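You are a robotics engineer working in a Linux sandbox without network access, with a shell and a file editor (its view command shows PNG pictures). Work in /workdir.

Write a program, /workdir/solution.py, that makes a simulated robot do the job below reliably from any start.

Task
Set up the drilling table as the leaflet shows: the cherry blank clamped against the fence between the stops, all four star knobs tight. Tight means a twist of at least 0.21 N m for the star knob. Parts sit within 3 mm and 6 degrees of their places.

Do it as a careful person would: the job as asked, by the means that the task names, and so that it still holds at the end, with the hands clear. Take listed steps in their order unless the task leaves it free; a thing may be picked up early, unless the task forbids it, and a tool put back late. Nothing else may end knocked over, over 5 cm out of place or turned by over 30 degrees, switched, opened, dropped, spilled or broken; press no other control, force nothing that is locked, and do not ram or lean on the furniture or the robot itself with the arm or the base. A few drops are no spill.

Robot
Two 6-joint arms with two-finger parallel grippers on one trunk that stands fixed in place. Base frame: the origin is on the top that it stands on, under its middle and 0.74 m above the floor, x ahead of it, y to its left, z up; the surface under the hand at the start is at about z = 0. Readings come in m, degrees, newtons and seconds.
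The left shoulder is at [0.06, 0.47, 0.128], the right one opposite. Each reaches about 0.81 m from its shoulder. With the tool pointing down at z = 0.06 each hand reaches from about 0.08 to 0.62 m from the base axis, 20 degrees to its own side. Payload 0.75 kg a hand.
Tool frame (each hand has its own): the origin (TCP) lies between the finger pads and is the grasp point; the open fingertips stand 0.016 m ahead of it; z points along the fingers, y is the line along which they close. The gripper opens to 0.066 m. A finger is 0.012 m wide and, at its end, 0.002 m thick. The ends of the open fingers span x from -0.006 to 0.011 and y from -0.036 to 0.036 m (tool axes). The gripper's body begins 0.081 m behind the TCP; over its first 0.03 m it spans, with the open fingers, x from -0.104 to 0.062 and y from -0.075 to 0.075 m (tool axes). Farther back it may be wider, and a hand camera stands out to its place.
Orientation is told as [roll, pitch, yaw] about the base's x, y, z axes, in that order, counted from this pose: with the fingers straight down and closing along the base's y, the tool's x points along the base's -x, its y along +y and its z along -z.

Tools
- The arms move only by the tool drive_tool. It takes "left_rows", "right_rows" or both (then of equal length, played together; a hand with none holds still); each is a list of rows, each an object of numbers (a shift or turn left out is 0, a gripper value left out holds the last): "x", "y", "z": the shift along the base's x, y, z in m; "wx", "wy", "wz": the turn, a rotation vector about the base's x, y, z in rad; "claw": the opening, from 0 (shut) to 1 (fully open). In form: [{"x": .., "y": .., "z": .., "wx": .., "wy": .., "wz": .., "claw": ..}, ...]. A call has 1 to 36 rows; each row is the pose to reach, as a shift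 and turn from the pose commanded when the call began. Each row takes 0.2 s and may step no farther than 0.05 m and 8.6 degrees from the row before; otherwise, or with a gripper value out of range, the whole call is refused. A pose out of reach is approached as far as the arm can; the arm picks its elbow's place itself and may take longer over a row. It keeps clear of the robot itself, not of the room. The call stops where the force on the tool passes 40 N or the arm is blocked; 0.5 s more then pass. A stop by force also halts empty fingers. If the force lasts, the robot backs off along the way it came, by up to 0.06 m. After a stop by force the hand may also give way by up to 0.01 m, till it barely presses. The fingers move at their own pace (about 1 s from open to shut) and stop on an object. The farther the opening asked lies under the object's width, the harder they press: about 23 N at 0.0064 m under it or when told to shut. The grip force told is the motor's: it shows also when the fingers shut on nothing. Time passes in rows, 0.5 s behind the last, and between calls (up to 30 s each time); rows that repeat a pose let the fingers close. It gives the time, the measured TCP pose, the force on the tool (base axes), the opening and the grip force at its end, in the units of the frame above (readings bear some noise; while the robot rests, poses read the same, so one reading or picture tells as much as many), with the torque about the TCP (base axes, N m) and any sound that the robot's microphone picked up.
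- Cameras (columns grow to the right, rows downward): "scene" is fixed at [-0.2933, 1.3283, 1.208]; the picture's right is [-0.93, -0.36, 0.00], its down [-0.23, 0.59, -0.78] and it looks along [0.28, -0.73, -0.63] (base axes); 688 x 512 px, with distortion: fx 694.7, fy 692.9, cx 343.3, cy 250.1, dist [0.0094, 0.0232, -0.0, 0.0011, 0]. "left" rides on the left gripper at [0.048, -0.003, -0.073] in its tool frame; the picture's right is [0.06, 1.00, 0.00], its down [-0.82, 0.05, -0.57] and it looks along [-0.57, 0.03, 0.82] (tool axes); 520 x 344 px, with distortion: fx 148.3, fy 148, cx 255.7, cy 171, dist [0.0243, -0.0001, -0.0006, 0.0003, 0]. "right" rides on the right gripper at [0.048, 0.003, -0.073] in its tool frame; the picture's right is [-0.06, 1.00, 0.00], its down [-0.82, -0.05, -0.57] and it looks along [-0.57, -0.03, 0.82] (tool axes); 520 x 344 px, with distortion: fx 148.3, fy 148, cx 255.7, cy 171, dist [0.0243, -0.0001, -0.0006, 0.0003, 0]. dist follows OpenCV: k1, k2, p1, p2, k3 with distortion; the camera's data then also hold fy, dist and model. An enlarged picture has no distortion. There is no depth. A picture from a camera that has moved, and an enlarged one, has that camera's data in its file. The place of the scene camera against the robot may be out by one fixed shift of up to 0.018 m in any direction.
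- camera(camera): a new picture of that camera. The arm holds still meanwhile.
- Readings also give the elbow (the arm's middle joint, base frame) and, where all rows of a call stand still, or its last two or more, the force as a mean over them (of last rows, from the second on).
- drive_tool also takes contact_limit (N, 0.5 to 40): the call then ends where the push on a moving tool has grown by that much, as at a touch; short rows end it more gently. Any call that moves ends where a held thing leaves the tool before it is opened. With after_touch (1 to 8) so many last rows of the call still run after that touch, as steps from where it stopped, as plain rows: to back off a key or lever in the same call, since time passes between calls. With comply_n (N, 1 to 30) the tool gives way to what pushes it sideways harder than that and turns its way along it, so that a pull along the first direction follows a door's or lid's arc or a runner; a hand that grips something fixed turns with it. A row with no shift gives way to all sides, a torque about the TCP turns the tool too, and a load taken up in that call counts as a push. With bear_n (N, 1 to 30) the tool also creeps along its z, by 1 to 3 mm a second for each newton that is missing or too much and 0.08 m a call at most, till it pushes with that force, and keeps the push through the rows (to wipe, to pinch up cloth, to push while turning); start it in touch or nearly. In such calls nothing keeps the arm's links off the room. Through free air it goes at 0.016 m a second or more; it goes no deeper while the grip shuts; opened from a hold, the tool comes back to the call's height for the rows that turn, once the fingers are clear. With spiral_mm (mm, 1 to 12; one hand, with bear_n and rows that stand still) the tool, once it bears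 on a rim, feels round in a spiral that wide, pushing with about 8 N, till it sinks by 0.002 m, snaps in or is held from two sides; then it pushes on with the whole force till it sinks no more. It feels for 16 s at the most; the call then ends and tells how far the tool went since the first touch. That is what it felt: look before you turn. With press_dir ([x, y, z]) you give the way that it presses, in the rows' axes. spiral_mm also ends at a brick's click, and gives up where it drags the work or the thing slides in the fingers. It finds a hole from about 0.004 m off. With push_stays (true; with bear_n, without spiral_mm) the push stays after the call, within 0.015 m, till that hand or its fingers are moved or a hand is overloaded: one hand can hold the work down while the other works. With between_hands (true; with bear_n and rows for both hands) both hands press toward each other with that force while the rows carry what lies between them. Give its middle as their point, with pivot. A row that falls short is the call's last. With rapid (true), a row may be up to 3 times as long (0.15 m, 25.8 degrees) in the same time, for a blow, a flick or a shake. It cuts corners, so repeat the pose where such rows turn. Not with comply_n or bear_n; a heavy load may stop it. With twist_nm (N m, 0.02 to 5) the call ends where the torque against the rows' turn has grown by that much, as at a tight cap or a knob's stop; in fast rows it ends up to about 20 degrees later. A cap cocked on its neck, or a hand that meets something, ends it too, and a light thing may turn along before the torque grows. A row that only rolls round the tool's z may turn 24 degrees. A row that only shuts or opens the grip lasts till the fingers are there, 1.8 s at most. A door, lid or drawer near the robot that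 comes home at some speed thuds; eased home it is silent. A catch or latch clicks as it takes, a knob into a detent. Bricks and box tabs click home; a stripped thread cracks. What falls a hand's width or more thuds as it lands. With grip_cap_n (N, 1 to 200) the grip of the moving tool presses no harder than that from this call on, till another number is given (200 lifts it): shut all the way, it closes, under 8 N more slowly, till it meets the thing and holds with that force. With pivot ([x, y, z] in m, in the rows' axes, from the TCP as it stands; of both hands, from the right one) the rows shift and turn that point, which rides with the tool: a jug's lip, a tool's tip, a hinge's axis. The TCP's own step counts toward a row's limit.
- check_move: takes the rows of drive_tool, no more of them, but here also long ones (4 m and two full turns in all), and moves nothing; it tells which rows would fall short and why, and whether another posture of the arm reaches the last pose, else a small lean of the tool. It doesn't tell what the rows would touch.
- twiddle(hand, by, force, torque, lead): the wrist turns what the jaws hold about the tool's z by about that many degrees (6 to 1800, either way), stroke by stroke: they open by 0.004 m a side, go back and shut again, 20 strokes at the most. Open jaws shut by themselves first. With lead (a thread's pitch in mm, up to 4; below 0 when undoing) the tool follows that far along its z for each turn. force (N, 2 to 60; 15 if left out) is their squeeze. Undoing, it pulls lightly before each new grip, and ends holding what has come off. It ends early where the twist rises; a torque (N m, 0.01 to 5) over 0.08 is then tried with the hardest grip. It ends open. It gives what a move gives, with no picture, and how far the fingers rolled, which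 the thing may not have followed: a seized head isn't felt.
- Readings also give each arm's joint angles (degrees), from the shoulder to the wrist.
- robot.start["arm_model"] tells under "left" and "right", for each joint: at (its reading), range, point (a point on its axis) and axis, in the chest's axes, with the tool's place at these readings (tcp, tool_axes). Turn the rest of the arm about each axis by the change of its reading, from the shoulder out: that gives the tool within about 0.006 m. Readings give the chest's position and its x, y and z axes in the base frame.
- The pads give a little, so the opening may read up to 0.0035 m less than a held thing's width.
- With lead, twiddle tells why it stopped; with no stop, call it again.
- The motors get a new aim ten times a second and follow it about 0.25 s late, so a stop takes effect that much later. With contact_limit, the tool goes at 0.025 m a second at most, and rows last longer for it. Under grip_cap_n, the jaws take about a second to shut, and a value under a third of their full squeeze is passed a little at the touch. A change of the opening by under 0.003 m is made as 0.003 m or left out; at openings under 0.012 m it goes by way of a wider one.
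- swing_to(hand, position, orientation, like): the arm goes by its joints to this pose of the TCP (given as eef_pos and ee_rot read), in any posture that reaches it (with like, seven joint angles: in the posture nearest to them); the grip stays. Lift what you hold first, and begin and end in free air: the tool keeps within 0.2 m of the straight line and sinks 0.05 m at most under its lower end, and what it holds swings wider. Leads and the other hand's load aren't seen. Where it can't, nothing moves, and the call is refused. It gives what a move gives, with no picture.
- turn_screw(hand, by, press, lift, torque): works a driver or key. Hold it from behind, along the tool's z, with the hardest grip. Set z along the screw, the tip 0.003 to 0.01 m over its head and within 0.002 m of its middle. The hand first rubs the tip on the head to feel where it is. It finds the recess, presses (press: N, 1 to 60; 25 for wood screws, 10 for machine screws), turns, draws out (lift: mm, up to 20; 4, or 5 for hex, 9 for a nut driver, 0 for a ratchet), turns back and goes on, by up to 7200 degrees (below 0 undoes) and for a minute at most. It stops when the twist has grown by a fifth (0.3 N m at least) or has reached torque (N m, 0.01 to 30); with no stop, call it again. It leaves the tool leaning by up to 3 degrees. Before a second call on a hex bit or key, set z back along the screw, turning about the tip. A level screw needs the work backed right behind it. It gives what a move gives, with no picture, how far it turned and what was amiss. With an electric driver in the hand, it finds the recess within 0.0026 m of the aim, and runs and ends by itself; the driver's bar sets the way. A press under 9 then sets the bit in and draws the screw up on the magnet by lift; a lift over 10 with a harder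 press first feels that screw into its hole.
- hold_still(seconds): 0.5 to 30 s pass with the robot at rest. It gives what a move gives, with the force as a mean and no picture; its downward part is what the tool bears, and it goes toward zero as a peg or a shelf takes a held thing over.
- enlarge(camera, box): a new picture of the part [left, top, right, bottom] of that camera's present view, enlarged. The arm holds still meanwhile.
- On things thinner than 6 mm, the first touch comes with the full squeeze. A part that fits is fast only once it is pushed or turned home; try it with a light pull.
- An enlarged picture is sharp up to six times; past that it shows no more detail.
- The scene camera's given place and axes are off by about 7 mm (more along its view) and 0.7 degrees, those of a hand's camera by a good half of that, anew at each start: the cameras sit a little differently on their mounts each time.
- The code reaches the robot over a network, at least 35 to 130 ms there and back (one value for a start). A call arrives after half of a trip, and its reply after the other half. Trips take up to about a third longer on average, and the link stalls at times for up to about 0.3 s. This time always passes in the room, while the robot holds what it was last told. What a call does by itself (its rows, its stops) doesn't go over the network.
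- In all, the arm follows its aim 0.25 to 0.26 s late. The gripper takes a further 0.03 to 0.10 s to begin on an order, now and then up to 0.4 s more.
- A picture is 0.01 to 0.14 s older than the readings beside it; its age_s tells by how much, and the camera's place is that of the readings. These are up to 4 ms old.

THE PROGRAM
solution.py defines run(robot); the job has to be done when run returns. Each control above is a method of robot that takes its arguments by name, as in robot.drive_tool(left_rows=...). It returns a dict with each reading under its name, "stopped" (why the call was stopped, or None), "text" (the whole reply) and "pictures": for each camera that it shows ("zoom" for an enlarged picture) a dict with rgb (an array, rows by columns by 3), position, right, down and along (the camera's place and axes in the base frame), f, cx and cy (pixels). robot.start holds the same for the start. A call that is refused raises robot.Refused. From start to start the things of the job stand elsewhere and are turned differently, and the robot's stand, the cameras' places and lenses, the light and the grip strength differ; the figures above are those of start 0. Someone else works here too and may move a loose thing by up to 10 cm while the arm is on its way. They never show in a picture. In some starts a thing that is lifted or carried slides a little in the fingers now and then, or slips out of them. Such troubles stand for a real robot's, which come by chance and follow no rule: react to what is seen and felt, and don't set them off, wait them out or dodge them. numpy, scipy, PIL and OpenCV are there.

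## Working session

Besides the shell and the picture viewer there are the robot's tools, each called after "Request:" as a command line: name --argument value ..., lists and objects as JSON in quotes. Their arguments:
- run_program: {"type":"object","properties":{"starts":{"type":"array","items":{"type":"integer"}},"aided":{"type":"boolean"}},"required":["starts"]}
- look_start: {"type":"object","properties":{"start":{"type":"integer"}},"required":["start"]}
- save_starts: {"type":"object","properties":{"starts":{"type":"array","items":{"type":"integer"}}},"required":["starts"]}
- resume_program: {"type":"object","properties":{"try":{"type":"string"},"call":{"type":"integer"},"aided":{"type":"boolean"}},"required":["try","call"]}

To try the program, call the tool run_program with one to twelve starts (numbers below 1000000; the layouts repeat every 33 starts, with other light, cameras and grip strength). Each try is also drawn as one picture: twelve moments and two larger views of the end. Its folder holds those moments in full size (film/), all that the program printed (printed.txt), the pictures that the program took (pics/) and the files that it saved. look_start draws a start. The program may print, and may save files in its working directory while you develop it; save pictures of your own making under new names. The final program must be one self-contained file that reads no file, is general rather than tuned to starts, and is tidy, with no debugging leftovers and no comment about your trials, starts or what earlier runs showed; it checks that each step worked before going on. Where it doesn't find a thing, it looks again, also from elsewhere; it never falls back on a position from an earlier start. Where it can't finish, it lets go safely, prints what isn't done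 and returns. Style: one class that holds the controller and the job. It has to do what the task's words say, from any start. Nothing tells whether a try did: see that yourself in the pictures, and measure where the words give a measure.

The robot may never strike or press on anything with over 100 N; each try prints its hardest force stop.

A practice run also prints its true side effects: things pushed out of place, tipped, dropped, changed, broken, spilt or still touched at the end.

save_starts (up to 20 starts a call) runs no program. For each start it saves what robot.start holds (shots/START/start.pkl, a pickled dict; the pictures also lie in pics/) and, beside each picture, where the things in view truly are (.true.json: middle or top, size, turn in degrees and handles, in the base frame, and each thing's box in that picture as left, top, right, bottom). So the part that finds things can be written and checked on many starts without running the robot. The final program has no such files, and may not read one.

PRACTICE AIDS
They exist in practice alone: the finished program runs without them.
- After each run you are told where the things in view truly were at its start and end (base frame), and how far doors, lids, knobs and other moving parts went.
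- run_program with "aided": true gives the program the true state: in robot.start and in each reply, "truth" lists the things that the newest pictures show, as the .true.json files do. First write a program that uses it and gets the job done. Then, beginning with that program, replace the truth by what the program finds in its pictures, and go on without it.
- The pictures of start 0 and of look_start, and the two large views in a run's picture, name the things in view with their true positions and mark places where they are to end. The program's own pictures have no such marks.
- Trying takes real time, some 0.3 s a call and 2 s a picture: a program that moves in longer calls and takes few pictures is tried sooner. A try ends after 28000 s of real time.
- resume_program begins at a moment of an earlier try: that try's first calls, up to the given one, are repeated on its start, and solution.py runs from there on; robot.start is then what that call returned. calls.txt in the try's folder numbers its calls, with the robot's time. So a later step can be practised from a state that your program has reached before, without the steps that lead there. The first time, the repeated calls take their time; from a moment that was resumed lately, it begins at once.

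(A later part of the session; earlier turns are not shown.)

```bash
cd /workdir && ./mk.sh && python3 dev/lint.py; cat src/00_head.py src/10_models.py
```

```text
unused ['__init__', '_']
undefined set()
1877 lines; longest 120
"""Sets up the drilling table: insert, fence, knobs, stops, blank, risers, hold-down arms, knobs.

Every part is found, and every fit is aimed, by matching the edges of a small model of it to
the pictures of the hand cameras. The table serves as the target on which the arms calibrate
themselves. Poses are 4 x 4 matrices; lengths are in metres, except in the models' drawings.
"""
from itertools import product
from types import SimpleNamespace as Record

import cv2
import numpy as np
from scipy.linalg import block_diag
from scipy.ndimage import gaussian_filter1d
from scipy.spatial import ConvexHull
from scipy.spatial.transform import Rotation

X, Y, Z = np.eye(3)
DEG = np.pi / 180
MM = 1e-3
DOWN = np.diag([-1.0, 1.0, -1.0, 1.0])      # the tool with its fingers straight down


def among(record, records):
    """Whether this very record is one of these."""
    return any(record is each for each in records)


# ---------------------------------------------------------------- poses

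def shift(x=0.0, y=0.0, z=0.0):
    pose = np.eye(4)
    pose[:3, 3] = x, y, z
    return pose


def turn(axis, angle, about=(0.0, 0.0, 0.0)):
    pose = np.eye(4)
    pose[:3, :3] = cv2.Rodrigues(np.asarray(axis, float) * angle)[0]
    pose[:3, 3] = about - pose[:3, :3] @ about
    return pose


def flat(x, y, yaw=0.0, z=0.0):
    return shift(x, y, z) @ turn(Z, yaw)


def tool_pose(place, yaw, tilt=0.0):
    """The tool with its camera facing along yaw and its fingers tilted that way."""
    return shift(*place) @ turn(Z, yaw) @ turn(Y, -tilt) @ DOWN


def inverse(pose):
    back = np.eye(4)
    back[:3, :3] = pose[:3, :3].T
    back[:3, 3] = -pose[:3, :3].T @ pose[:3, 3]
    return back


def carry(pose, points):
    return np.asarray(points) @ pose[:3, :3].T + pose[:3, 3]


def from_vector(vector):
    """The pose of a shift and a rotation vector."""
    return shift(*vector[:3]) @ turn(vector[3:], 1.0)


def to_vector(pose):
    return gap(np.eye(4), pose)


def gap(start, goal):
    """Shift and rotation vector, in base axes, that lead from one pose to another."""
    return np.concatenate([goal[:3, 3] - start[:3, 3], cv2.Rodrigues(goal[:3, :3] @ start[:3, :3].T)[0].ravel()])


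def moved(pose, step):
    """The pose after a shift and a turn about its own origin, both in base axes."""
    result = turn(step[3:], 1.0) @ pose
    result[:3, 3] = pose[:3, 3] + step[:3]
    return result


def line(start, goal, stride):
    """Poses along the straight way from one pose to another, without the first."""
    step = gap(start, goal)
    count = int(max(norm(step[:3]) / stride, norm(step[3:]) / (6 * DEG))) + 1
    return [moved(start, share * step) for share in np.linspace(0, 1, count + 1)[1:]]


def raised(pose, height):
    return shift(z=height) @ pose


def slid(pose, x, y, yaw=0.0):
    """The pose after a level shift and a turn about the vertical through its own origin."""
    return moved(pose, np.array([x, y, 0, 0, 0, yaw]))


def heading(pose):
    return np.arctan2(pose[1, 0] - pose[0, 1], pose[0, 0] + pose[1, 1])


def lean(pose):
    return np.arccos(np.clip(pose[2, 2], -1, 1))


def wrap(angle, period=2 * np.pi):
    return (angle + period / 2) % period - period / 2


def unit(vectors):
    return vectors / np.maximum(np.linalg.norm(vectors, axis=-1, keepdims=True), 1e-12)


def norm(vector):
    return float(np.linalg.norm(vector))


def doubt_of(shifts, turns):
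    """The covariance of a pose from its spread in millimetres and in degrees."""
    return np.diag(np.square(np.r_[np.broadcast_to(shifts, 3) * MM, np.broadcast_to(turns, 3) * DEG]))


# ---------------------------------------------------------------- models, drawn in millimetres

EDGE_STEP = 1.0 * MM
# Red, green, blue, and how far the brightness may be off (as a logarithm).
BENCH, BLACK, HOLE, MASK = (112, 112, 112, 0.45), (28, 28, 28, 0.4), (14, 10, 8, 0.3), (20, 20, 20, 9.0)
BEIGE, POCKET, BLUE = (200, 192, 165, 0.1), (110, 105, 90, 1.0), (35, 90, 175, 0.7)
MAPLE, CHERRY, WALNUT = (235, 195, 140, 0.1), (190, 126, 86, 0.15), (122, 85, 68, 0.15)
FIBRE, RED, GREY = (145, 106, 72, 0.15), (190, 55, 42, 0.15), (70, 70, 72, 0.6)
STEEL, BRASS, PAPER = (140, 140, 140, 0.8), (95, 75, 30, 0.7), (225, 218, 212, 0.3)

TOP, TRACK, REAR, FRONT, PIN = 30, 70, 70, -45, 135.5     # table top, tracks, studs, fence pins
REAR_TIP, FRONT_TIP = 88.2, 78.4                          # tips of the studs


def solid(corners, colour):
    corners = np.asarray(corners, float) * MM
    middle = (corners.min(0) + corners.max(0)) / 2
    return Record(planes=np.unique(ConvexHull(corners).equations.round(9), axis=0), corners=corners,
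                  middle=middle, radius=np.linalg.norm(corners - middle, axis=1).max(), colour=colour)


def both(half, middle=0.0):
    return middle - half, middle + half


def box(xs, ys, zs, colour):
    return solid([(x, y, z) for x in xs for y in ys for z in zs], colour)


def circle(x, y, z, radius, count=24):
    angles = np.arange(count) * 2 * np.pi / count
    return np.c_[x + radius * np.cos(angles), y + radius * np.sin(angles), np.full(count, z)]


def rod(x, y, radius, zs, colour):
    return solid(np.vstack([circle(x, y, z, radius, 12) for z in zs]), colour)


def loop(corners):
    corners = np.asarray(corners, float)
    return list(zip(corners, np.roll(corners, -1, 0)))


def mirrored(half):
    return list(half) + [(-a, b) for a, b in half[::-1]]


def extruded(profile, axis, ends):
    """The edges of a profile that is drawn out along an axis."""
    first, last = (np.insert(np.asarray(profile, float), axis, end, 1) for end in ends)
    return loop(first) + loop(last) + list(zip(first, last))


def make_model(solids, lines=(), rods=(), holes=(), mass=0.0, top=0.0, grips=(), topples=(), **traits):
    """Convex solids, points along their edges, and the ways in which the thing can lie.

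    Rods and holes stand upright. topples lists, from the best to the worst, the other ways to lie: the axis and
    the angle that the thing is tipped by, and the grips that it then offers. A grip is the fingers' heading, the
    width between them, their tips' x from the thing's middle and their height, and any extra effort.
    """
    lines, solids = list(lines), list(solids)
    for x, y, radius, low, high in rods:
        solids.append(solid(np.vstack([circle(x, y, low, radius, 12), circle(x, y, high - 1.2, radius, 12),
                                       circle(x, y, high, radius - 0.9, 12)]), STEEL))
    for x, y, radius, low, high in holes:
        solids.append(rod(x, y, radius, (low - 0.02, high + 0.02), HOLE))
        lines += loop(circle(x, y, low, radius)) + loop(circle(x, y, high, radius))
    points, tangents = [np.empty((0, 3))], [np.empty((0, 3))]
    for start, end in np.array(lines, float) * MM:
        count = max(1, round(norm(end - start) / EDGE_STEP))
        points.append(start + ((np.arange(count) + 0.5) / count)[:, None] * (end - start))
        tangents.append(np.tile(unit(end - start), (count, 1)))
    corners = np.vstack([piece.corners for piece in solids])
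    middle = (corners.min(0) + corners.max(0)) / 2
    lyings = [Record(pose=shift(*-middle[:2]), top=top, grips=grips)]
    for axis, angle, *offered in topples:
        pose = turn(axis, angle * DEG) @ shift(*-middle)
        heights = carry(pose, corners)[:, 2]
        lyings.append(Record(pose=raised(pose, -heights.min()), top=np.ptp(heights) / MM, grips=offered))
    return Record(solids=solids, points=np.vstack(points), tangents=np.vstack(tangents), rods=np.array(rods) * MM,
                  corners=corners, middle=middle, radius=np.linalg.norm(corners - middle, axis=1).max(),
                  mass=mass, top=top, lyings=lyings, **traits)


def table_model():
    xs, pocket, recess, inner, floor = both(110), both(28.7, 20), both(14.2, 20), TRACK - 10.5, TOP - 18
    half = [(28.7, 28.7), (14.2, 28.7), (14.2, 46.1)]
    cross = [(20 + x, y) for x, y in mirrored(half) + [(-x, -y) for x, y in mirrored(half)]]
    solids = [box(xs, both(170), (0, floor), POCKET), box((xs[0], pocket[0]), both(inner), (0, TOP), BEIGE),
              box((pocket[1], xs[1]), both(inner), (0, TOP), BEIGE)]
    lines = loop([(x, y, TOP) for x, y in mirrored([(109.8, -170), (109.8, 170)])])
    lines += loop([(x, y, TOP) for x, y in cross]) + loop([(x, y, floor) for x, y in cross])
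    rods = []
    for side in (-1, 1):
        y, notch = side * TRACK, (side * 28.7, side * 46.1)
        solids += [box(xs, (side * (TRACK + 10.5), side * 170), (0, TOP), BEIGE),
                   box(pocket, (notch[1], side * inner), (0, TOP), BEIGE),
                   box((pocket[0], recess[0]), notch, (0, TOP), BEIGE),
                   box((recess[1], pocket[1]), notch, (0, TOP), BEIGE),
                   box(xs, both(10.5, y), (0, TOP - 5.7), BEIGE), box(xs, both(10.5, y), (TOP - 5.7, TOP - 5.5), BLUE)]
        for edge in (-1, 1):
            solids.append(box(xs, (y + edge * 5, y + edge * 10.5), (TOP - 5.5, TOP), BLUE))
            lines.append([(x, y + edge * 10.5, TOP) for x in xs])
        for x, tip in ((REAR, REAR_TIP), (FRONT, FRONT_TIP)):
            rods.append((x, y, 3.9, TOP - 5.5, tip))
            lines += loop(circle(x, y, tip, 3.0, 16))
    return make_model(solids, lines, rods, name="drilling table", symmetry=1, colour=BLUE, top=TOP)


def block_model(name, half_x, half_y, height, colour, **traits):
    return make_model([box(both(half_x), both(half_y), (0, height), colour)],
                      extruded(mirrored([(half_x, -half_y), (half_x, half_y)]), 2, (0, height)),
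                      name=name, colour=colour, top=height, **traits)


def fence_model():
    xs = both(20)
    solids = [box(xs, both(165), (10, 45), MAPLE)]
    solids += [box(xs, (side * 15, side * 165), (0, 10), MAPLE) for side in (-1, 1)]
    return make_model(solids, extruded(mirrored([(15, 10), (15, 0), (165, 0), (165, 45)]), 0, xs),
                      rods=[(0, y, 3.9, 45, 57) for y in both(PIN)], holes=[(0, y, 4.8, 0, 45) for y in both(TRACK)],
                      name="maple fence", symmetry=2, colour=MAPLE, top=45, mass=0.4, grips=[(90, 40, 0, 22)],
                      topples=[(Y, 35), (Y, 90, (90, 35, -1, 24))])


def stop_model():
    ys = both(15)
    solids = [box(both(38), ys, (45, 58), RED)] + [box((side * 20.8, side * 38), ys, (0, 45), RED) for side in (-1, 1)]
    return make_model(solids, extruded(mirrored([(20.8, 45), (20.8, 0), (38, 0), (38, 58)]), 1, ys),
                      holes=[(0, 0, 4.8, 45, 58)], name="stop block", symmetry=2, colour=RED, top=58,
                      grips=[(0, 30, 0, 48)],
                      topples=[(Y, 90), (X, 90, (0, 58, 29, 9), (0, 58, -29, 9)), (X, 180, (0, 30, 29, 34))])


def riser_model():
    xs = both(20)
    solids = [box(xs, both(19), (5, 24), WALNUT), box(xs, both(4.55), (0, 5), WALNUT)]
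    solids += [box(xs, (side * 11.4, side * 19), (24, 30), WALNUT) for side in (-1, 1)]
    profile = mirrored([(4.55, 0), (4.55, 5), (19, 5), (19, 30), (11.4, 30), (11.4, 24)])
    return make_model(solids, extruded(profile, 0, xs), holes=[(0, 0, 4.65, 0, 24)], name="walnut riser", symmetry=2,
                      colour=WALNUT, top=30, grips=[(0, 38, 0, 11), (90, 40, 0, 11)],
                      topples=[(Y, 90), (X, 90), (X, 180, (0, 38, 0, 6), (90, 40, 0, 6))])


def clamp_model():
    body, nose = [(-20, 0), (50.3, 0), (50.3, 16), (-20, 16)], [(50.3, 0), (74, 0), (74, 6.3), (50.3, 15.8)]
    solids = [solid([(x, y, z) for x, z in profile for y in both(half)], BLUE)
              for profile, half in ((body, 11), (nose, 10.3))]
    return make_model(solids, extruded(body, 1, both(11)) + extruded(nose, 1, both(10.3)), holes=[(0, 0, 5.0, 0, 16)],
                      name="hold-down arm", symmetry=1, colour=BLUE, top=16, grips=[(0, 22, 6, 4), (180, 22, 6, 4)],
                      topples=[(Y, -90), (X, 90, (0, 16, 0, 6), (180, 16, 0, 6)),
                               (X, -90, (0, 16, 0, 6), (180, 16, 0, 6)), (X, 180, (0, 22, 0, 3), (180, 22, 0, 3))])


def knob_model():
    star = circle(0, 0, 0, 1, 36)[:, :2] * np.tile([19, 17.8, 15.35, 14.35, 15.35, 17.8], 6)[:, None]
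    lobes = [solid([(x, y, z) for x, y in [(0, 0), *np.roll(star, 3 - 6 * lobe, 0)[:7]] for z in (9.2, 21.2)], GREY)
             for lobe in range(6)]
    lines = loop([(x, y, 21.2) for x, y in star]) + loop([(x, y, 9.2) for x, y in star]) + loop(circle(0, 0, 0, 10.3))
    return make_model(lobes + [rod(0, 0, 10.3, (0, 9.2), BRASS)], lines,
                      holes=[(0, 0, 3.5, 0, 9), (0, 0, 4.8, 9, 21.2)],
                      name="star knob", symmetry=6, colour=GREY, top=21.2, grips=[(30, 32, 0, 6), (0, 38, 0, 6, 3)],
                      topples=[(Y, 54), (Y, 90), (Y, 180, (0, 38, 0, 2))])


def leaflet_model():
    profile = [(0, 0), (193, 0), (147, 265)]
    return make_model([solid([(x, y, z) for x, z in profile for y in both(210)], PAPER)],
                      loop([(0, -210, 0), (0, 210, 0), (147, 210, 265), (147, -210, 265)]), name="leaflet")


def stand_model():
    """The robot's mast and the pedestals of its arms."""
    solids = [rod(0, 0, 52, (0, 35), MASK), rod(0, 0, 34, (35, 100), MASK), rod(0, 0, 22, (100, 500), MASK)]
    for y in both(470):
        solids += [rod(60, y, 105, (0, 8), BENCH), rod(60, y, 62, (0, 140), MASK)]
    return make_model(solids)


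def finger_model(opening, margin=0.0):
    """Both fingers in the tool's frame; with a margin, as a mask that also covers their roots."""
    solids, lines = [], []
    for side in (-1, 1):
        def place(x, y, z):
            return np.array([x, side * (opening / MM / 2 + y), z])
        near, near_out, far = place(7.7, 0, 16.1), place(7.7, 2.1, 16.1), place(-2.2, 0, 16.1)
        back, shoulder = place(-26.3, 6.6, -52), place(18.1, 24.9, -36)
        corners = [near, near_out, far, place(-2.2, 2.1, 16.1), back, place(-26.3, 24.9, -52),
                   shoulder, place(18.1, 5, -36)]
        if margin:
            root = [place(x, y, z) for x, z in ((18, -31), (28, -42), (28, -60), (-27, -52), (0, -80), (-27, -80))
                    for y in (4, 36)]
            solids += [solid([corner + way * margin for corner in piece for way in (X, -X, Y, -Y, Z)], MASK)
                       for piece in (corners, root)]
        else:
            solids.append(solid(corners, BLACK))
            lines += [(near, far), (far, far + 0.7 * (back - far)), (near_out, near_out + 0.6 * (shoulder - near_out))]
    return make_model(solids, lines)


TABLE, FENCE, STOP, RISER = table_model(), fence_model(), stop_model(), riser_model()
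CLAMP, KNOB = clamp_model(), knob_model()
INSERT = block_model("backer insert", 27.9, 27.9, 17.8, FIBRE, symmetry=4, grips=[(0, 56, 0, 5)], topples=[(X, 90)])
BLANK = block_model("cherry blank", 27.4, 119.5, 19, CHERRY, symmetry=2, mass=0.14, grips=[(90, 55, 0, 5)],
                    topples=[(Y, 50), (Y, 90, (90, 19, 0, 38))])
RACK, LEAFLET = block_model("rack", 70, 28, 11.5, FIBRE, symmetry=2), leaflet_model()
ROBOT = [(stand_model(), np.eye(4))]
KIT = ((FENCE, 1), (BLANK, 1), (RACK, 1), (STOP, 2), (CLAMP, 2), (INSERT, 1), (RISER, 2), (KNOB, 4))
```

```bash
cd /workdir && cat src/20_vision.py src/25_spot.py
```

```text
# ---------------------------------------------------------------- matching models to pictures

CHANNELS = np.array([[1 / 3, 1 / 3, 1 / 3], [0.7, 0.0, -0.7], [0.4, -0.8, 0.4]], np.float32)


def make_view(picture, pose, balance=1.0):
    """A picture without distortion, as brightness and two colour channels, with its camera's pose."""
    rgb, f = np.ascontiguousarray(picture["rgb"]), picture["f"]
    centre, valid = np.array([picture["cx"], picture["cy"]], float), np.ones(rgb.shape[:2], np.uint8)
    if "dist" in picture:
        lens = np.array([[f, 0, centre[0]], [0, picture["fy"], centre[1]], [0, 0, 1]])
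        ideal = np.array([[f, 0, centre[0]], [0, f, centre[1]], [0, 0, 1]])
        maps = cv2.initUndistortRectifyMap(lens, np.asarray(picture["dist"], float), None, ideal,
                                           rgb.shape[1::-1], cv2.CV_32FC1)
        rgb = cv2.remap(rgb, *maps, cv2.INTER_CUBIC, borderMode=cv2.BORDER_REPLICATE)
        valid = cv2.remap(valid, *maps, cv2.INTER_NEAREST)
    rgb = (rgb * balance).astype(np.float32)
    return Record(rgb=rgb, image=rgb @ CHANNELS.T, f=f, centre=centre, size=np.array(rgb.shape[1::-1]),
                  valid=cv2.erode(valid, np.ones((9, 9), np.uint8), borderValue=0) > 0, pose=pose,
                  reach=9.0, masks=[])


def project(view, points):
    """Pixels and depths of points."""
    local = carry(inverse(view.pose), points)
    depth = np.maximum(local[..., 2], 5 * MM)
    return view.f * local[..., :2] / depth[..., None] + view.centre, local[..., 2]


def rays(view, pixels):
    local = np.concatenate([(pixels - view.centre) / view.f, np.ones_like(pixels[..., :1])], -1)
    return unit(local @ view.pose[:3, :3].T)


def inside(view, pixels):
    index = np.clip(pixels, 0, view.size - 1).astype(int)
    return view.valid[index[..., 1], index[..., 0]]


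def sample(image, pixels):
    """Interpolated values at a rows x columns x 2 array of pixels."""
    return cv2.remap(image, pixels.astype(np.float32), None, cv2.INTER_LINEAR, borderMode=cv2.BORDER_REPLICATE)


def cast(bodies, origin, directions):
    """What rays meet first: distance, expected colour, doubt in its brightness, and which body."""
    count = len(directions)
    distance, owner = np.full(count, np.inf), np.full(count, -1)
    colour, doubt = np.tile(np.array(BENCH[:3], float), (count, 1)), np.full(count, BENCH[3])
    normal = np.tile(Z, (count, 1))
    for number, (model, pose) in enumerate(bodies):
        start, ways = carry(inverse(pose), origin), directions @ pose[:3, :3]
        offset = model.middle - start
        if not np.any(offset @ offset - (ways @ offset) ** 2 < model.radius ** 2):
            continue
        for piece in model.solids:
            offset = piece.middle - start
            near = np.flatnonzero(offset @ offset - (ways @ offset) ** 2 < piece.radius ** 2)
            if not len(near):
                continue
            rate = ways[near] @ piece.planes[:, :3].T
            reach = -(piece.planes[:, :3] @ start + piece.planes[:, 3]) / np.where(rate == 0, 1e-12, rate)
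            entries = np.where(rate < 0, reach, -np.inf)
            entry = entries.max(1)
            hit = (entry < np.where(rate >= 0, reach, np.inf).min(1)) & (entry > 0) & (entry < distance[near])
            near = near[hit]
            distance[near], owner[near] = entry[hit], number
            colour[near], doubt[near] = piece.colour[:3], piece.colour[3]
            normal[near] = piece.planes[entries[hit].argmax(1), :3] @ pose[:3, :3].T
    upward = np.clip(normal[:, 2], 0, 1)
    return Record(distance=distance, owner=owner, normal=normal, doubt=doubt + 0.3 * (1 - upward),
                  colour=colour * (0.45 + 0.55 * upward)[:, None])


def clearance(points, bodies):
    """How far the nearest of these points lies from the bodies, up to 3 cm; below zero inside one."""
    least = 30 * MM
    for model, pose in bodies:
        local = carry(inverse(pose), points)
        if np.linalg.norm(local - model.middle, axis=1).min() < model.radius + least:
            for piece in model.solids:
                least = min(least, (local @ piece.planes[:, :3].T + piece.planes[:, 3]).max(1).min())
    return least


def tint(colour):
    """Colour without brightness."""
    channels = (np.asarray(colour, float) + 6) @ CHANNELS.T
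    return channels[..., 1:] / channels[..., :1]


def visible_edges(view, bodies, others=(), spacing=4.0):
    """The edge points of bodies that the view shows, with the contrast to expect across each."""
    eye = view.pose[:3, 3]
    points, tangents, steps = [], [], []
    for model, pose in bodies:
        own, along = model.points, model.tangents
        local = carry(inverse(pose), eye)
        for x, y, radius, low, high in model.rods:
            side = unit(np.cross(Z, local - (x, y, 0))) * radius
            line = np.array([[x, y, z] for z in np.arange(low + EDGE_STEP / 2, high - 2 * MM, EDGE_STEP)])
            own = np.vstack([own, line + side, line - side])
            along = np.vstack([along, np.tile(Z, (2 * len(line), 1))])
        points.append(carry(pose, own))
        tangents.append(along @ pose[:3, :3].T)
        steps.append(np.arange(len(own)))
    points, tangents, steps = np.vstack(points), np.vstack(tangents), np.concatenate(steps)
    pixels, depth = project(view, points)
    run = project(view, points + EDGE_STEP * tangents)[0] - pixels
    length = np.maximum(np.linalg.norm(run, axis=1), 1e-6)
    keep = (depth > 0.02) & inside(view, pixels) & (steps * 0.618034 % 1 < length / spacing)
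    points, pixels, run = points[keep], pixels[keep], unit(run[keep])
    normals = np.c_[-run[:, 1], run[:, 0]]
    everything = list(bodies) + list(others) + view.masks
    reach = np.linalg.norm(points - eye, axis=1)
    seen = cast(everything, eye, unit(points - eye)).distance > reach - 0.8 * MM
    points, pixels, normals = points[seen], pixels[seen], normals[seen]
    ahead, behind = (cast(everything, eye, rays(view, pixels + side * normals)) for side in (1.5, -1.5))
    change = (ahead.colour - behind.colour) @ CHANNELS.T
    hue = tint(ahead.colour) - tint(behind.colour)
    ratio = np.abs(np.log(ahead.colour.mean(1) / behind.colour.mean(1)))
    sure = ratio > np.hypot(ahead.doubt, behind.doubt)
    coloured = np.linalg.norm(hue, axis=1) > 0.22
    contrast = np.where(coloured[:, None], np.c_[np.zeros(len(hue)), unit(hue)], X)
    contrast = unit(np.where(sure[:, None], unit(change) + 0.7 * coloured[:, None] * contrast, contrast))
    real = (ratio > 0.02) | coloured | (np.sum(ahead.normal * behind.normal, 1) < 0.95)
    real &= np.maximum(ahead.doubt, behind.doubt) < MASK[3]
    return Record(points=points[real], pixels=pixels[real], normals=normals[real], contrast=contrast[real],
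                  signed=(sure | coloured)[real])


def pixel_rates(view, points, normals, frame):
    """How fast edge points cross their edges in the picture as the frame shifts and turns."""
    local = carry(inverse(view.pose), points)
    across = np.c_[normals, -np.sum(normals * local[:, :2], 1) / local[:, 2]] * (view.f / local[:, 2:])
    across = across @ view.pose[:3, :3].T @ frame[:3, :3]
    return np.c_[across, np.cross(carry(inverse(frame), points), across)]


def edge_peaks(view, edges, reach):
    """Places and strengths (0 to 1) of the contrast steps on a line across each edge point."""
    offsets = np.arange(-reach - 2, reach + 3.0)
    lines = edges.pixels[:, None] + offsets[:, None] * edges.normals[:, None]
    along = (edges.normals[:, ::-1] * (1, -1))[:, None]
    profile = sum(sample(view.image, lines + side * along) for side in (-2, -1, 0, 1, 2)) / 5
    slope = np.einsum("nkc,nc->nk", gaussian_filter1d(profile, 0.9, axis=1, order=1), edges.contrast)
    slope = np.where(edges.signed[:, None], slope, np.abs(slope))
    before, here, after = slope[:, :-2], slope[:, 1:-1], slope[:, 2:]
    peak = (here > before) & (here >= after) & (here > 1.0)
    places = offsets[1:-1] + np.where(peak, 0.5 * (before - after) / np.minimum(before - 2 * here + after, -1e-6), 0)
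    return places, np.where(peak, here ** 2 / (here ** 2 + 3.0 ** 2), 0.0)


def refine(views, bodies, frame, doubt, others=(), start=np.eye(4), reaches=(8, 4, 3)):
    """Moves rigidly joined bodies onto their edges in the views.

    doubt is the covariance of their place, along and about the axes of frame. The result holds the
    move, the share of their edges that was found, and the doubt that remains.
    """
    total, prior = to_vector(inverse(frame) @ start @ frame), np.linalg.inv(doubt)
    result = Record(move=start, share=0.0, count=0, doubt=doubt)
    for reach in reaches:
        found = []
        for view in views:
            edges = visible_edges(view, [(model, result.move @ pose) for model, pose in bodies], others)
            if len(edges.points) >= 8:
                found.append((pixel_rates(view, edges.points, edges.normals, result.move @ frame),
                              *edge_peaks(view, edges, reach)))
        if not found:
            return Record(move=start, share=0.0, count=0, doubt=doubt)
        rates, places, strengths = map(np.concatenate, zip(*found))
        rows, step = np.arange(len(places)), np.zeros(6)
        noise = 0.5 ** 2 * max(len(rows) / 25, 1)
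        for width in np.geomspace(reach / 1.5, 0.8, 8):
            votes = strengths * np.exp(-0.5 * ((places - (rates @ step)[:, None]) / width) ** 2)
            best = votes.argmax(1)
            weights = votes[rows, best] / noise
            information = rates.T @ (weights[:, None] * rates) + prior
            step = np.linalg.solve(information, rates.T @ (weights * places[rows, best]) - prior @ total)
        total = to_vector(from_vector(total) @ from_vector(step))
        result = Record(move=frame @ from_vector(total) @ inverse(frame), share=float(votes[rows, best].mean()),
                        count=len(rows), doubt=np.linalg.inv(information))
    return result


def edge_scores(view, edges, pixels, blur):
    """How well the edges, drawn at each of many sets of pixels, lie on contrast in the view."""
    smooth = cv2.GaussianBlur(view.image, (0, 0), blur)
    gradients = [cv2.Sobel(smooth, cv2.CV_32F, *way, scale=blur / 8) for way in ((1, 0), (0, 1))]
    across, down = (np.einsum("hnc,nc->hn", sample(gradient, pixels), edges.contrast) for gradient in gradients)
    slope = across * edges.normals[:, 0] + down * edges.normals[:, 1]
    stray = np.abs(across * edges.normals[:, 1] - down * edges.normals[:, 0])
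    slope = np.maximum(np.where(edges.signed, slope, np.abs(slope)) - stray, 0)
    return np.mean(inside(view, pixels) * slope ** 2 / (slope ** 2 + 4.0 ** 2), 1)


def search(view, bodies, frame, doubt, others=(), keep=3):
    """The best few of many trial moves, drawn from the doubt and then from around the best."""
    edges = visible_edges(view, bodies, others)
    if len(edges.points) < 12:
        return []
    chosen = slice(None, None, len(edges.points) // 140 + 1)
    edges = Record(**{name: value[chosen] for name, value in vars(edges).items()})
    local = carry(inverse(frame), edges.points)
    spread = np.random.default_rng(0).standard_normal((1500, 6)) @ np.linalg.cholesky(doubt).T
    steps = 1.2 * spread
    for blur, narrowing in ((4.0, 0.35), (2.0, 0.0)):
        points = local @ Rotation.from_rotvec(steps[:, 3:]).as_matrix().transpose(0, 2, 1) + steps[:, None, :3]
        pixels = project(view, carry(frame, points))[0]
        scores, found = edge_scores(view, edges, pixels, blur), []
        while len(found) < (2 * keep if narrowing else keep) and (not found or scores.max() > 0):
            found.append(scores.argmax())
            scores[np.linalg.norm(pixels - pixels[found[-1]], axis=2).mean(1) < 1.5 * blur] = 0
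        steps = np.resize(steps[found], spread.shape) + narrowing * spread
    return [frame @ from_vector(step) @ inverse(frame) for step in steps[:len(found)]]


def match(views, bodies, frame, doubt, others=(), enough=0.8):
    """The best fit of the bodies within the doubt; the first view is the widest."""
    def merit(other):
        step = to_vector(inverse(frame) @ other.move @ frame)
        return other.share * min(other.count / max(fit.count, 30), 1) - 0.008 * step @ np.linalg.solve(doubt, step)

    fit = refine(views[:1], bodies, frame, doubt, others)
    if fit.share < enough:
        fit = max([fit] + [refine(views[:1], bodies, frame, doubt, others, start, (5, 3))
                           for start in search(views[0], bodies, frame, doubt, others)], key=merit)
    if len(views) > 1:     # the wide view alone may mislead about a small thing, so all views also begin afresh
        fit = max((refine(views, bodies, frame, doubt, others, start) for start in (fit.move, np.eye(4))), key=merit)
    return fit


# ---------------------------------------------------------------- finding things on the bench

CELL = 2.5 * MM
GROUND = np.stack(np.mgrid[-0.22:0.8:CELL, -0.76:0.76:CELL, 0:1], -1)[:, :, 0]     # the bench, cell by cell


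def covers(model, pose, places):
    """Which of these places lie under or over a level, oblong thing."""
    return np.all(np.abs(carry(inverse(pose), places)[..., :2]) < model.corners.max(0)[:2], -1)


def ground_with(bodies):
    """The places of the bench, raised to the tops of those bodies on which a part can lie."""
    tops = [covers(model, pose, GROUND) * (pose[2, 3] + model.top * MM) for model, pose in bodies
            if among(model, (TABLE, FENCE, BLANK)) and not toppled(pose)]
    return GROUND + np.max(tops, 0)[..., None] * Z


def hide(view, bodies):
    """Notes how far the view reaches before it meets these bodies."""
    pixels = np.stack(np.meshgrid(*(np.arange(2.0, side, 4) for side in view.size)), -1)
    reach = cast(bodies, view.pose[:3, 3], rays(view, pixels).reshape(-1, 3)).distance.reshape(pixels.shape[:2])
    view.reach = np.minimum(view.reach, reach.clip(0, 9)).astype(np.float32)


def seen_from_above(view, places):
    """The colours of these places in the view, and how well it shows each of them (0 to 1)."""
    pixels, depth = project(view, places)
    offsets = view.pose[:3, 3] - places
    distance = np.linalg.norm(offsets, axis=2)
    free = sample(cv2.erode(view.reach, None), pixels / 4 - 0.5) > distance - 4 * MM
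    steep = offsets[..., 2] / distance
    return sample(view.rgb, pixels), ((depth > 0) & inside(view, pixels) & free & (steep > 0.55)) * steep ** 12


def likeness(colour, colours):
    """How much each cell has this colour's hue, from 0 to 1. Brass may also glare white."""
    tints = (tint(colours) @ (1, 1j)) / (tint(colour[:3]) @ (1, 1j))
    leeway = np.interp(colours.max(2), (200, 245), (7 * DEG, 30 * DEG))
    like = np.exp(-0.5 * (np.angle(tints) / leeway) ** 2) * np.clip(np.abs(tints) * 3 - 0.7, 0, 1)
    return np.maximum(like, np.interp(colours.mean(2), (185, 220), (0, colour is BRASS)))


def knob_likeness(colours, upright):
    """A knob is nearly as grey as the bench: it is known by its dark hole, by its brass hub or by its shade."""
    light = np.log(np.maximum(colours.mean(2), 0) + 5)
    if upright > 0.9:
        return np.clip((cv2.erode(light, cv2.circle(np.zeros((9, 9), np.uint8), (4, 4), 4, 1)) - light) / 0.6, 0, 1)
    shade = np.clip((cv2.morphologyEx(light, cv2.MORPH_CLOSE, np.ones((21, 21), np.uint8)) - light) / 0.5 - 0.4, 0, 1)
    return np.maximum(likeness(BRASS, colours), shade * (upright > -0.9))


def footprint(model, pose):
    """The cells that show the model's colour from above, and those of a band around them."""
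    reach = int(model.radius / CELL) + 8
    free = np.ones((2 * reach + 1, 2 * reach + 1), np.uint8)
    for piece in model.solids:
        if piece.colour is model.colour:
            cells = np.round(carry(pose, piece.corners)[:, 1::-1] / CELL + reach).astype(np.int32)
            cv2.fillConvexPoly(free, cv2.convexHull(cells), 0)
    outside = cv2.distanceTransform(free, cv2.DIST_L2, 3) * CELL
    top = outside == 0
    if model is KNOB and abs(pose[2, 2]) > 0.9:
        top = np.hypot(*np.indices(free.shape) - reach) * CELL < (4 if pose[2, 2] > 0 else 10) * MM
    return [(mask / mask.sum()).astype(np.float32) for mask in (top, np.abs(outside - 8.5 * MM) < 5 * MM)]


def stands_free(model, pose, others):
    core = [model.middle + way * 8 * MM for way in (X, -X, Y, -Y)] + [model.solids[0].middle]
    return clearance(carry(pose, core), others) > 0


def rests(model, pose, others):
    """Whether a thing at this pose has the bench or another thing to lie on."""
    points = carry(pose, model.points)
    return min(points[:, 2].min(), clearance(points, others)) < 12 * MM


def spot(views, model, lying, ground, others, keep):
    """Where patches of the model's colour and outline lie on free ground, as (score, pose) pairs."""
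    upright = lying.pose[2, 2]
    like, weight = np.zeros((2, *ground.shape[:2]), np.float32)
    for view in views:
        middle = ((view.pose[:2, 3] - ground[0, 0, :2]) / CELL).astype(int)
        window = tuple(slice(max(cell - 150, 0), cell + 150) for cell in middle)
        colours, shown = seen_from_above(view, ground[window] + lying.top * MM * Z)
        if shown.any():
            agreement = knob_likeness(colours, upright) if model is KNOB else likeness(model.colour, colours)
            like[window] += shown * agreement
            weight[window] += shown
    layers = like / np.maximum(weight, 1e-9), (weight > 0).astype(np.float32)
    period = 2 * np.pi / (max(model.symmetry, 2) if abs(upright) > 0.9 else 1)
    yaws = [0.0] if model is KNOB else np.arange(0, period, min(15 * DEG, 12 * MM / model.radius))
    poses, scores = [turn(Z, yaw) @ lying.pose for yaw in yaws], []
    for pose in poses:
        on_top, top_shown, on_band, band_shown = (cv2.filter2D(layer, -1, cells, borderType=cv2.BORDER_CONSTANT)
                                                  for cells in footprint(model, pose) for layer in layers)
        contrast = on_top / np.maximum(top_shown, 0.4) - on_band / np.maximum(band_shown, 0.4)
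        scores.append(contrast * top_shown.clip(0) ** 0.5)
    scores, best = np.max(scores, 0), np.argmax(scores, 0)
    found = []
    while len(found) < keep and scores.max() > (0.12 if model is KNOB and upright > 0.9 else 0.3):
        cell = np.unravel_index(scores.argmax(), scores.shape)
        pose = shift(*ground[cell]) @ poses[best[cell]]
        free = stands_free(model, pose, others)
        if free:
            found.append((float(scores[cell]), pose))
        radius = max(25 * MM, 0.8 * model.radius) if free else 10 * MM
        scores[np.linalg.norm(ground - ground[cell], axis=2) < radius] = 0
    return found


def standing_on(floor, model, pose):
    """The pose, raised or lowered till the thing's lowest corner is at this height."""
    return raised(pose, floor - carry(pose, model.corners)[:, 2].min())


def toppled(pose):
    return lean(pose) > 28 * DEG


def ways_to_lie(model, pose):
    """The poses that share this one's outline but differ in their edges."""
    middle = carry(pose, model.middle)
    if model is RISER and not toppled(pose):     # it may rest on its tongue alone, or on an edge as well
        upright = [flat(*middle[:2], heading(pose) + yaw, pose[2, 3]) for yaw in (0, np.pi / 2)]
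        return [pose] + [each @ turn(X, tilt * DEG, model.middle) for each in upright for tilt in (0, -20, 20)]
    step = 45 if model is KNOB else 90 if model is RISER else 180
    span = 180 if model.symmetry > 1 and abs(pose[2, 2]) > 0.9 else 360
    return [turn(Z, yaw * DEG, middle) @ pose for yaw in range(0, span, step)]


def identify(views, model, pose, doubt, others):
    """The way of lying that fits the views best, as a fit that also holds the pose."""
    fits = []
    for each in ways_to_lie(model, pose):
        fits.append(match(views, [(model, each)], shift(*carry(each, model.middle)), doubt, others))
        fits[-1].pose = fits[-1].move @ each
    return max(fits, key=lambda fit: fit.share)


def likeliest(view, model, fits, others):
    """Of the fits of a thing, the one that best agrees with the view's edges and colours, and with the bench."""
    hue = BRASS if model is KNOB else model.colour
    corners = np.clip(project(view, np.vstack([carry(fit.pose, model.corners) for fit in fits]))[0], 0, view.size - 1)
    pixels = np.stack(np.meshgrid(*np.linspace(corners.min(0), corners.max(0), 80).T), -1)
    seen, ways = likeness(hue, sample(view.rgb, pixels)), rays(view, pixels).reshape(-1, 3)
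    drawn = [cast([(model, fit.pose)] + others + view.masks, view.pose[:3, 3], ways) for fit in fits]
    area = max(np.median([np.sum(each.owner == 0) for each in drawn]), 1)
    misses = [np.abs(likeness(hue, each.colour.reshape(80, 80, 3)) - seen)[inside(view, pixels)].sum() / area
              for each in drawn]
    sunk = [max(-carry(fit.pose, model.corners)[:, 2].min() - 4 * MM, 0) for fit in fits]
    return fits[np.argmax([fit.share - miss / 2 - depth / (25 * MM) for fit, miss, depth in zip(fits, misses, sunk)])]


def best_views(views, model, pose):
    """The views in the order of how much they show of a thing, and from how near."""
    corners = carry(pose, model.corners[::len(model.corners) // 40 + 1])[None]
    corners[..., 2] = corners[..., 2].max()
    return sorted(views, key=lambda view: -np.mean(seen_from_above(view, corners)[1] ** 0.1))
```

```bash
cd /workdir && cat src/30_arm.py
```

```text
# ---------------------------------------------------------------- the arms

MOVING = [0, 1, 3, 4, 5, 6]     # the third of the seven listed joints is fixed
HAND_LENGTH, LONGEST = 0.2, 0.599
FULL_OPENING = 0.066
KNOB_OPENING = 0.05
PITCH, THREAD = 1.25 * MM, 7 * MM     # the studs' pitch, and how far a knob travels on its thread
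TIGHT = 0.3                           # N m, with a margin over the 0.21 that is asked for
SAFE_HEIGHT = 0.112             # above the highest thing on the table
AWKWARD = 15                    # an effort from which on it pays to look for an easier way
POSTS = np.array([[0.0, 0.0], [0.06, 0.47], [0.06, -0.47]])     # the robot's mast and the pedestals of its arms
PAD = np.array([2.7, 0.0, 16.0]) * MM     # the middle of the fingertips, in the tool's frame


def read_pose(readings, hand):
    pose = shift(*readings[hand + "_eef_pos"])
    pose[:3, :3] = Rotation.from_euler("xyz", readings[hand + "_ee_rot"], degrees=True).as_matrix()
    return pose @ DOWN


def camera_pose(picture):
    pose = shift(*picture["position"])
    pose[:3, :3] = Rotation.from_matrix(np.c_[picture["right"], picture["down"], picture["along"]]).as_matrix()
    return pose


def make_arm(start, hand):
    """An arm's geometry and state.

    errors holds the offsets of its joints, of its camera and of its base, which calibration finds;
    command holds the joint angles that it was last told, as far as its moves have shown them.
    """
    model, chest = start["arm_model"][hand], np.array(start["chest position"])
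    tool = shift(*(model["tcp"] + chest))
    tool[:3, :3] = Rotation.from_matrix(np.transpose(model["tool_axes"])).as_matrix()
    points, zero = np.array(model["point"])[MOVING] + chest, np.radians(model["at"])[MOVING]
    doubt = block_diag(doubt_of(1.5 * DEG / MM, (4, 3, 2)), doubt_of(0.5, 0.3), doubt_of((25, 25, 4), (0.5, 0.5, 4)))
    return Record(name=hand, side=np.sign(points[1, 1]), shoulder=points[1], points=points, zero=zero, tool=tool,
                  axes=unit(np.array(model["axis"])[MOVING]), limits=np.radians(model["range"])[MOVING],
                  mount=inverse(read_pose(start, hand)) @ camera_pose(start["pictures"][hand]),
                  errors=np.zeros(18), doubt=doubt, trim=np.zeros(6), balance=np.ones(3),
                  joints=zero, command=zero, moves=0, opening=FULL_OPENING, held=None, grip=None)


def forward(arm, joints):
    """The tool's pose as it reads at these joint angles, and its rates of shift and turn with each."""
    pose, axes, points = np.eye(4), [], []
    for axis, point, angle in zip(arm.axes, arm.points, joints - arm.zero):
        axes.append(pose[:3, :3] @ axis)
        points.append(carry(pose, point))
        pose = pose @ turn(axis, angle, point)
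    pose = pose @ arm.tool
    return pose, np.hstack([np.cross(axes, pose[:3, 3] - points), axes]).T


def backward(arm, pose, joints=None):
    """The joint angles at which the tool reads this pose, or None."""
    wrist = carry(pose, -HAND_LENGTH * Z) - arm.shoulder
    if joints is None:
        joints, now = arm.zero.copy(), arm.points[4] - arm.shoulder
        joints[0] += arm.axes[0, 2] * wrap(np.arctan2(wrist[1], wrist[0]) - np.arctan2(now[1], now[0]))
        joints[5] += np.sign(arm.axes[5, 2]) * heading(pose @ inverse(forward(arm, joints)[0]))
        joints[5] = wrap(joints[5])
    for _ in range(20):
        reached, rates = forward(arm, joints)
        miss = gap(reached, pose)
        if norm(miss) < 3e-5:
            return joints
        step = np.linalg.solve(rates.T @ rates + 1e-7 * np.eye(6), rates.T @ miss)
        joints = joints + step / max(1.0, np.abs(step).max() / 0.5)
        joints[2] = max(joints[2], 13 * DEG)
    return None


def true_pose(arm, joints):
    """Where the tool truly is at these joint angles, as far as calibration knows."""
    return moved(from_vector(arm.errors[12:]) @ forward(arm, joints + arm.errors[:6])[0], arm.trim)


def joints_for(arm, pose, near=None):
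    """The joint angles that truly put the tool at this pose, or None."""
    pose = inverse(from_vector(arm.errors[12:])) @ moved(pose, -arm.trim)
    if norm(carry(pose, -HAND_LENGTH * Z) - arm.shoulder) > LONGEST + 5 * MM:
        return None
    joints = backward(arm, pose, None if near is None else near + arm.errors[:6])
    return None if joints is None else joints - arm.errors[:6]


def error_rates(arm):
    """How the tool's pose, as its camera sees it, changes with the arm's errors (in the tool's axes)."""
    pose, rates = forward(arm, arm.joints + arm.errors[:6])
    lever = np.block([[np.eye(3), np.cross(np.eye(3), pose[:3, 3]).T], [np.zeros((3, 3)), np.eye(3)]])
    axes = block_diag(pose[:3, :3].T, pose[:3, :3].T)
    return np.hstack([axes @ rates, np.eye(6), axes @ lever])


def play(arm, joints):
    """The middle and the half width of the slack within which friction holds each joint behind its command."""
    axis, outward = arm.axes[1], np.cross(arm.axes[1], Z)
    upper = turn(axis, joints[1] - arm.zero[1], arm.shoulder)
    elbow = carry(upper, arm.points[2])
    wrist = carry(upper @ turn(axis, joints[2] - arm.zero[2], arm.points[2]), arm.points[4])
    hand = forward(arm, np.r_[arm.zero[0], joints[1:]])[0][:3, 2] * HAND_LENGTH
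    upper_arm, forearm, hand = np.array([elbow - arm.shoulder, wrist - elbow, hand]) @ outward
    mass = arm.held.model.mass if arm.held else 0
    load = mass * np.array([0, upper_arm + forearm + hand, forearm + hand, 0, hand, 0])
    sag = np.array([0, 3.2 * upper_arm + 2.7 * forearm + 0.6 * hand, 1.45 * forearm + 0.6 * hand, 0, 1.3 * hand, 0])
    half = np.array([0.14, 0.35 + 1.67 * abs(upper_arm + forearm), 0.39, 0.10, 0.14, 0.16])
    return -(sag + 2.4 * load) * DEG, (half + np.abs(load) * (0, 1.7, 0.7, 0, 0.5, 0)) * DEG


def lead(arm, path):
    """The commands that take the joints through a list of angles, each ahead by what its friction holds back.

    They end in the middle of the slack, where the arm rests without creeping.
    """
    commands, anchor, ways = [], arm.joints, np.zeros(6)
    for joints in path:
        middle, half = play(arm, joints)
        moving = np.abs(joints - anchor) > 0.04 * DEG
        ways, anchor = np.where(moving, np.sign(joints - anchor), ways), np.where(moving, joints, anchor)
        if not commands:
            commands.append(arm.joints + middle + 0.8 * ways * half)
        commands.append(joints + middle + ways * half)
    return commands + commands[-1:] * 4 + [path[-1] + middle]


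def short_steps(arm, start, aim):
    """Joint angles that lead to the aim in steps that are each short enough for one row."""
    step = gap(forward(arm, start)[0], forward(arm, aim)[0])
    count = int(max(norm(step[:3]) / 0.035, norm(step[3:]) / (8 * DEG))) + 1
    stages = np.linspace(start, aim, count + 1)
    return [aim] if count == 1 else [joints for pair in zip(stages, stages[1:]) for joints in short_steps(arm, *pair)]


def rows_for(arm, commands, opening):
    """These joint angles as the rows of a move."""
    start = forward(arm, arm.command)[0]
    claw = {} if opening is None else {"claw": float(np.clip(opening / FULL_OPENING, 0, 1))}
    steps = [gap(start, forward(arm, command)[0]).tolist() for command in commands]
    return {arm.name + "_rows": [dict(zip(("x", "y", "z", "wx", "wy", "wz"), step), **claw) for step in steps]}


def path_through(arm, poses, joints):
    """The joint angles for poses that lie close together, beginning near these; None if one is out of reach."""
    path = []
    for pose in poses:
        joints = joints_for(arm, pose, joints)
        if joints is None:
            return None
        path.append(joints)
    return path


def stretch(arm, pose):
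    """How far the wrist lies from the shoulder at this pose of the tool."""
    return norm(carry(inverse(from_vector(arm.errors[12:])) @ pose, -HAND_LENGTH * Z) - arm.shoulder)


def spare(arm, joints):
    """How far the joints stay from the ends of their ranges."""
    return np.min([joints - arm.limits[:, 0], arm.limits[:, 1] - joints])


def hand_points(opening, grip=None, model=None):
    """Points all over the gripper, and over what it holds, in the tool's frame."""
    points = [(x, y, z) for x in np.linspace(-104, 62, 7) for y in np.linspace(-75, 75, 6) for z in (-81, -130)]
    for up in (0, 5, 11, 18, 26, 36, 46, 58, 75):
        for x in np.linspace(-2.2 - 0.355 * up, 7.7 + 0.2 * up, 3 + up // 15):
            for y in (0.1 * up, 2.1 + 0.44 * up):
                points += [(x, side * (opening / MM / 2 + y), 16.1 - up) for side in (-1, 1)]
    points = np.array(points) * MM
    return np.vstack([points, carry(grip, model.points[::12])]) if model else points


def aloft(arm, pose, points, retreat=0.0):
    """The pose, raised till these points clear all low things, and drawn back into the arm's reach."""
    pose = raised(pose, max(SAFE_HEIGHT - carry(pose, points)[:, 2].min(), 0))
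    outward = (carry(pose, -HAND_LENGTH * Z) - arm.shoulder) * (1, 1, 0)
    pose = shift(*-unit(outward) * np.clip(norm(outward) - 0.3, 0, retreat)) @ pose
    while stretch(arm, pose) > LONGEST - 6 * MM:
        pose = shift(*-unit(outward) * 2 * MM) @ pose
    return pose


def grips(model):
    """The ways to hold a part: the tool's pose in the part's frame, and the width between the fingers."""
    for lying in model.lyings:
        for yaw, width, x, tip, *extra in lying.grips:
            depth = (lying.top - tip) / 2 * MM
            opening = KNOB_OPENING if model is KNOB else min((width + 14) * MM, FULL_OPENING)
            for tilt in np.arange(-48, 49, 6) * DEG:
                tool = tool_pose((x * MM, 0, tip * MM + depth), yaw * DEG, tilt) @ shift(*(depth * Z - PAD))
                yield Record(tool=inverse(lying.pose) @ tool, width=width * MM, opening=opening, cost=sum(extra))


def headroom(part, tool):
    """How far the tool has to draw back from this pose to be well clear of the part."""
    return carry(part.pose, part.model.points)[:, 2].max() - carry(tool, PAD)[2] + 22 * MM


def alike(model, pose):
    """The poses in which a part looks just the same. Either face of a plain block on its edge may be its top."""
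    poses = [pose @ turn(Z, 2 * np.pi * step / model.symmetry) for step in range(model.symmetry)]
    if len(model.solids) == 1 and toppled(pose):
        poses += [each @ turn(Y, np.pi, model.middle) for each in poses]
    return poses


def off_post(pose):
    """The level way to this pose from the nearest of the robot's posts."""
    return min(pose[:2, 3] - POSTS, key=norm)


def withdrawn(pose, distance):
    """The tool moved up by this much along the faces that it grips; beside the robot's posts, along its fingers."""
    if norm(off_post(pose)) < 0.16:
        return pose @ shift(z=distance / min(pose[2, 2], -0.5))
    return shift(*unit(Z - pose[2, 1] * pose[:3, 1]) * distance) @ pose


def effort(arm, pose, rise, points, others):
    """How awkward it is to have the tool at this pose, and so much above it; infinite where it cannot be."""
    slant = np.pi - lean(pose)
    far = max(stretch(arm, pose), stretch(arm, withdrawn(pose, rise))) if slant < 58.5 * DEG else np.inf
    if far > LONGEST - 6 * MM:
        return np.inf
    links = np.linspace(arm.shoulder, carry(pose, -HAND_LENGTH * Z), 20)
    points, beside_mast = carry(pose, points), np.linalg.norm(links[:, :2], axis=1).min()
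    room = min(clearance(points, others), points[:, 2].min() + 2 * MM, (beside_mast - 0.07) / 6)
    joints = joints_for(arm, pose) if room > -3 * MM else None
    if joints is None or spare(arm, joints) < 4 * DEG:
        return np.inf
    strains = np.array([(far - 0.54) / 0.018, (6 * MM - room) / (2.5 * MM), (22 * DEG - joints[4]) / (5 * DEG)])
    posture = slant / (10 * DEG) + abs(joints[5]) / (120 * DEG) + max(1 - spare(arm, joints) / (20 * DEG), 0)
    return posture + np.sum(strains.clip(0) ** 2)
```

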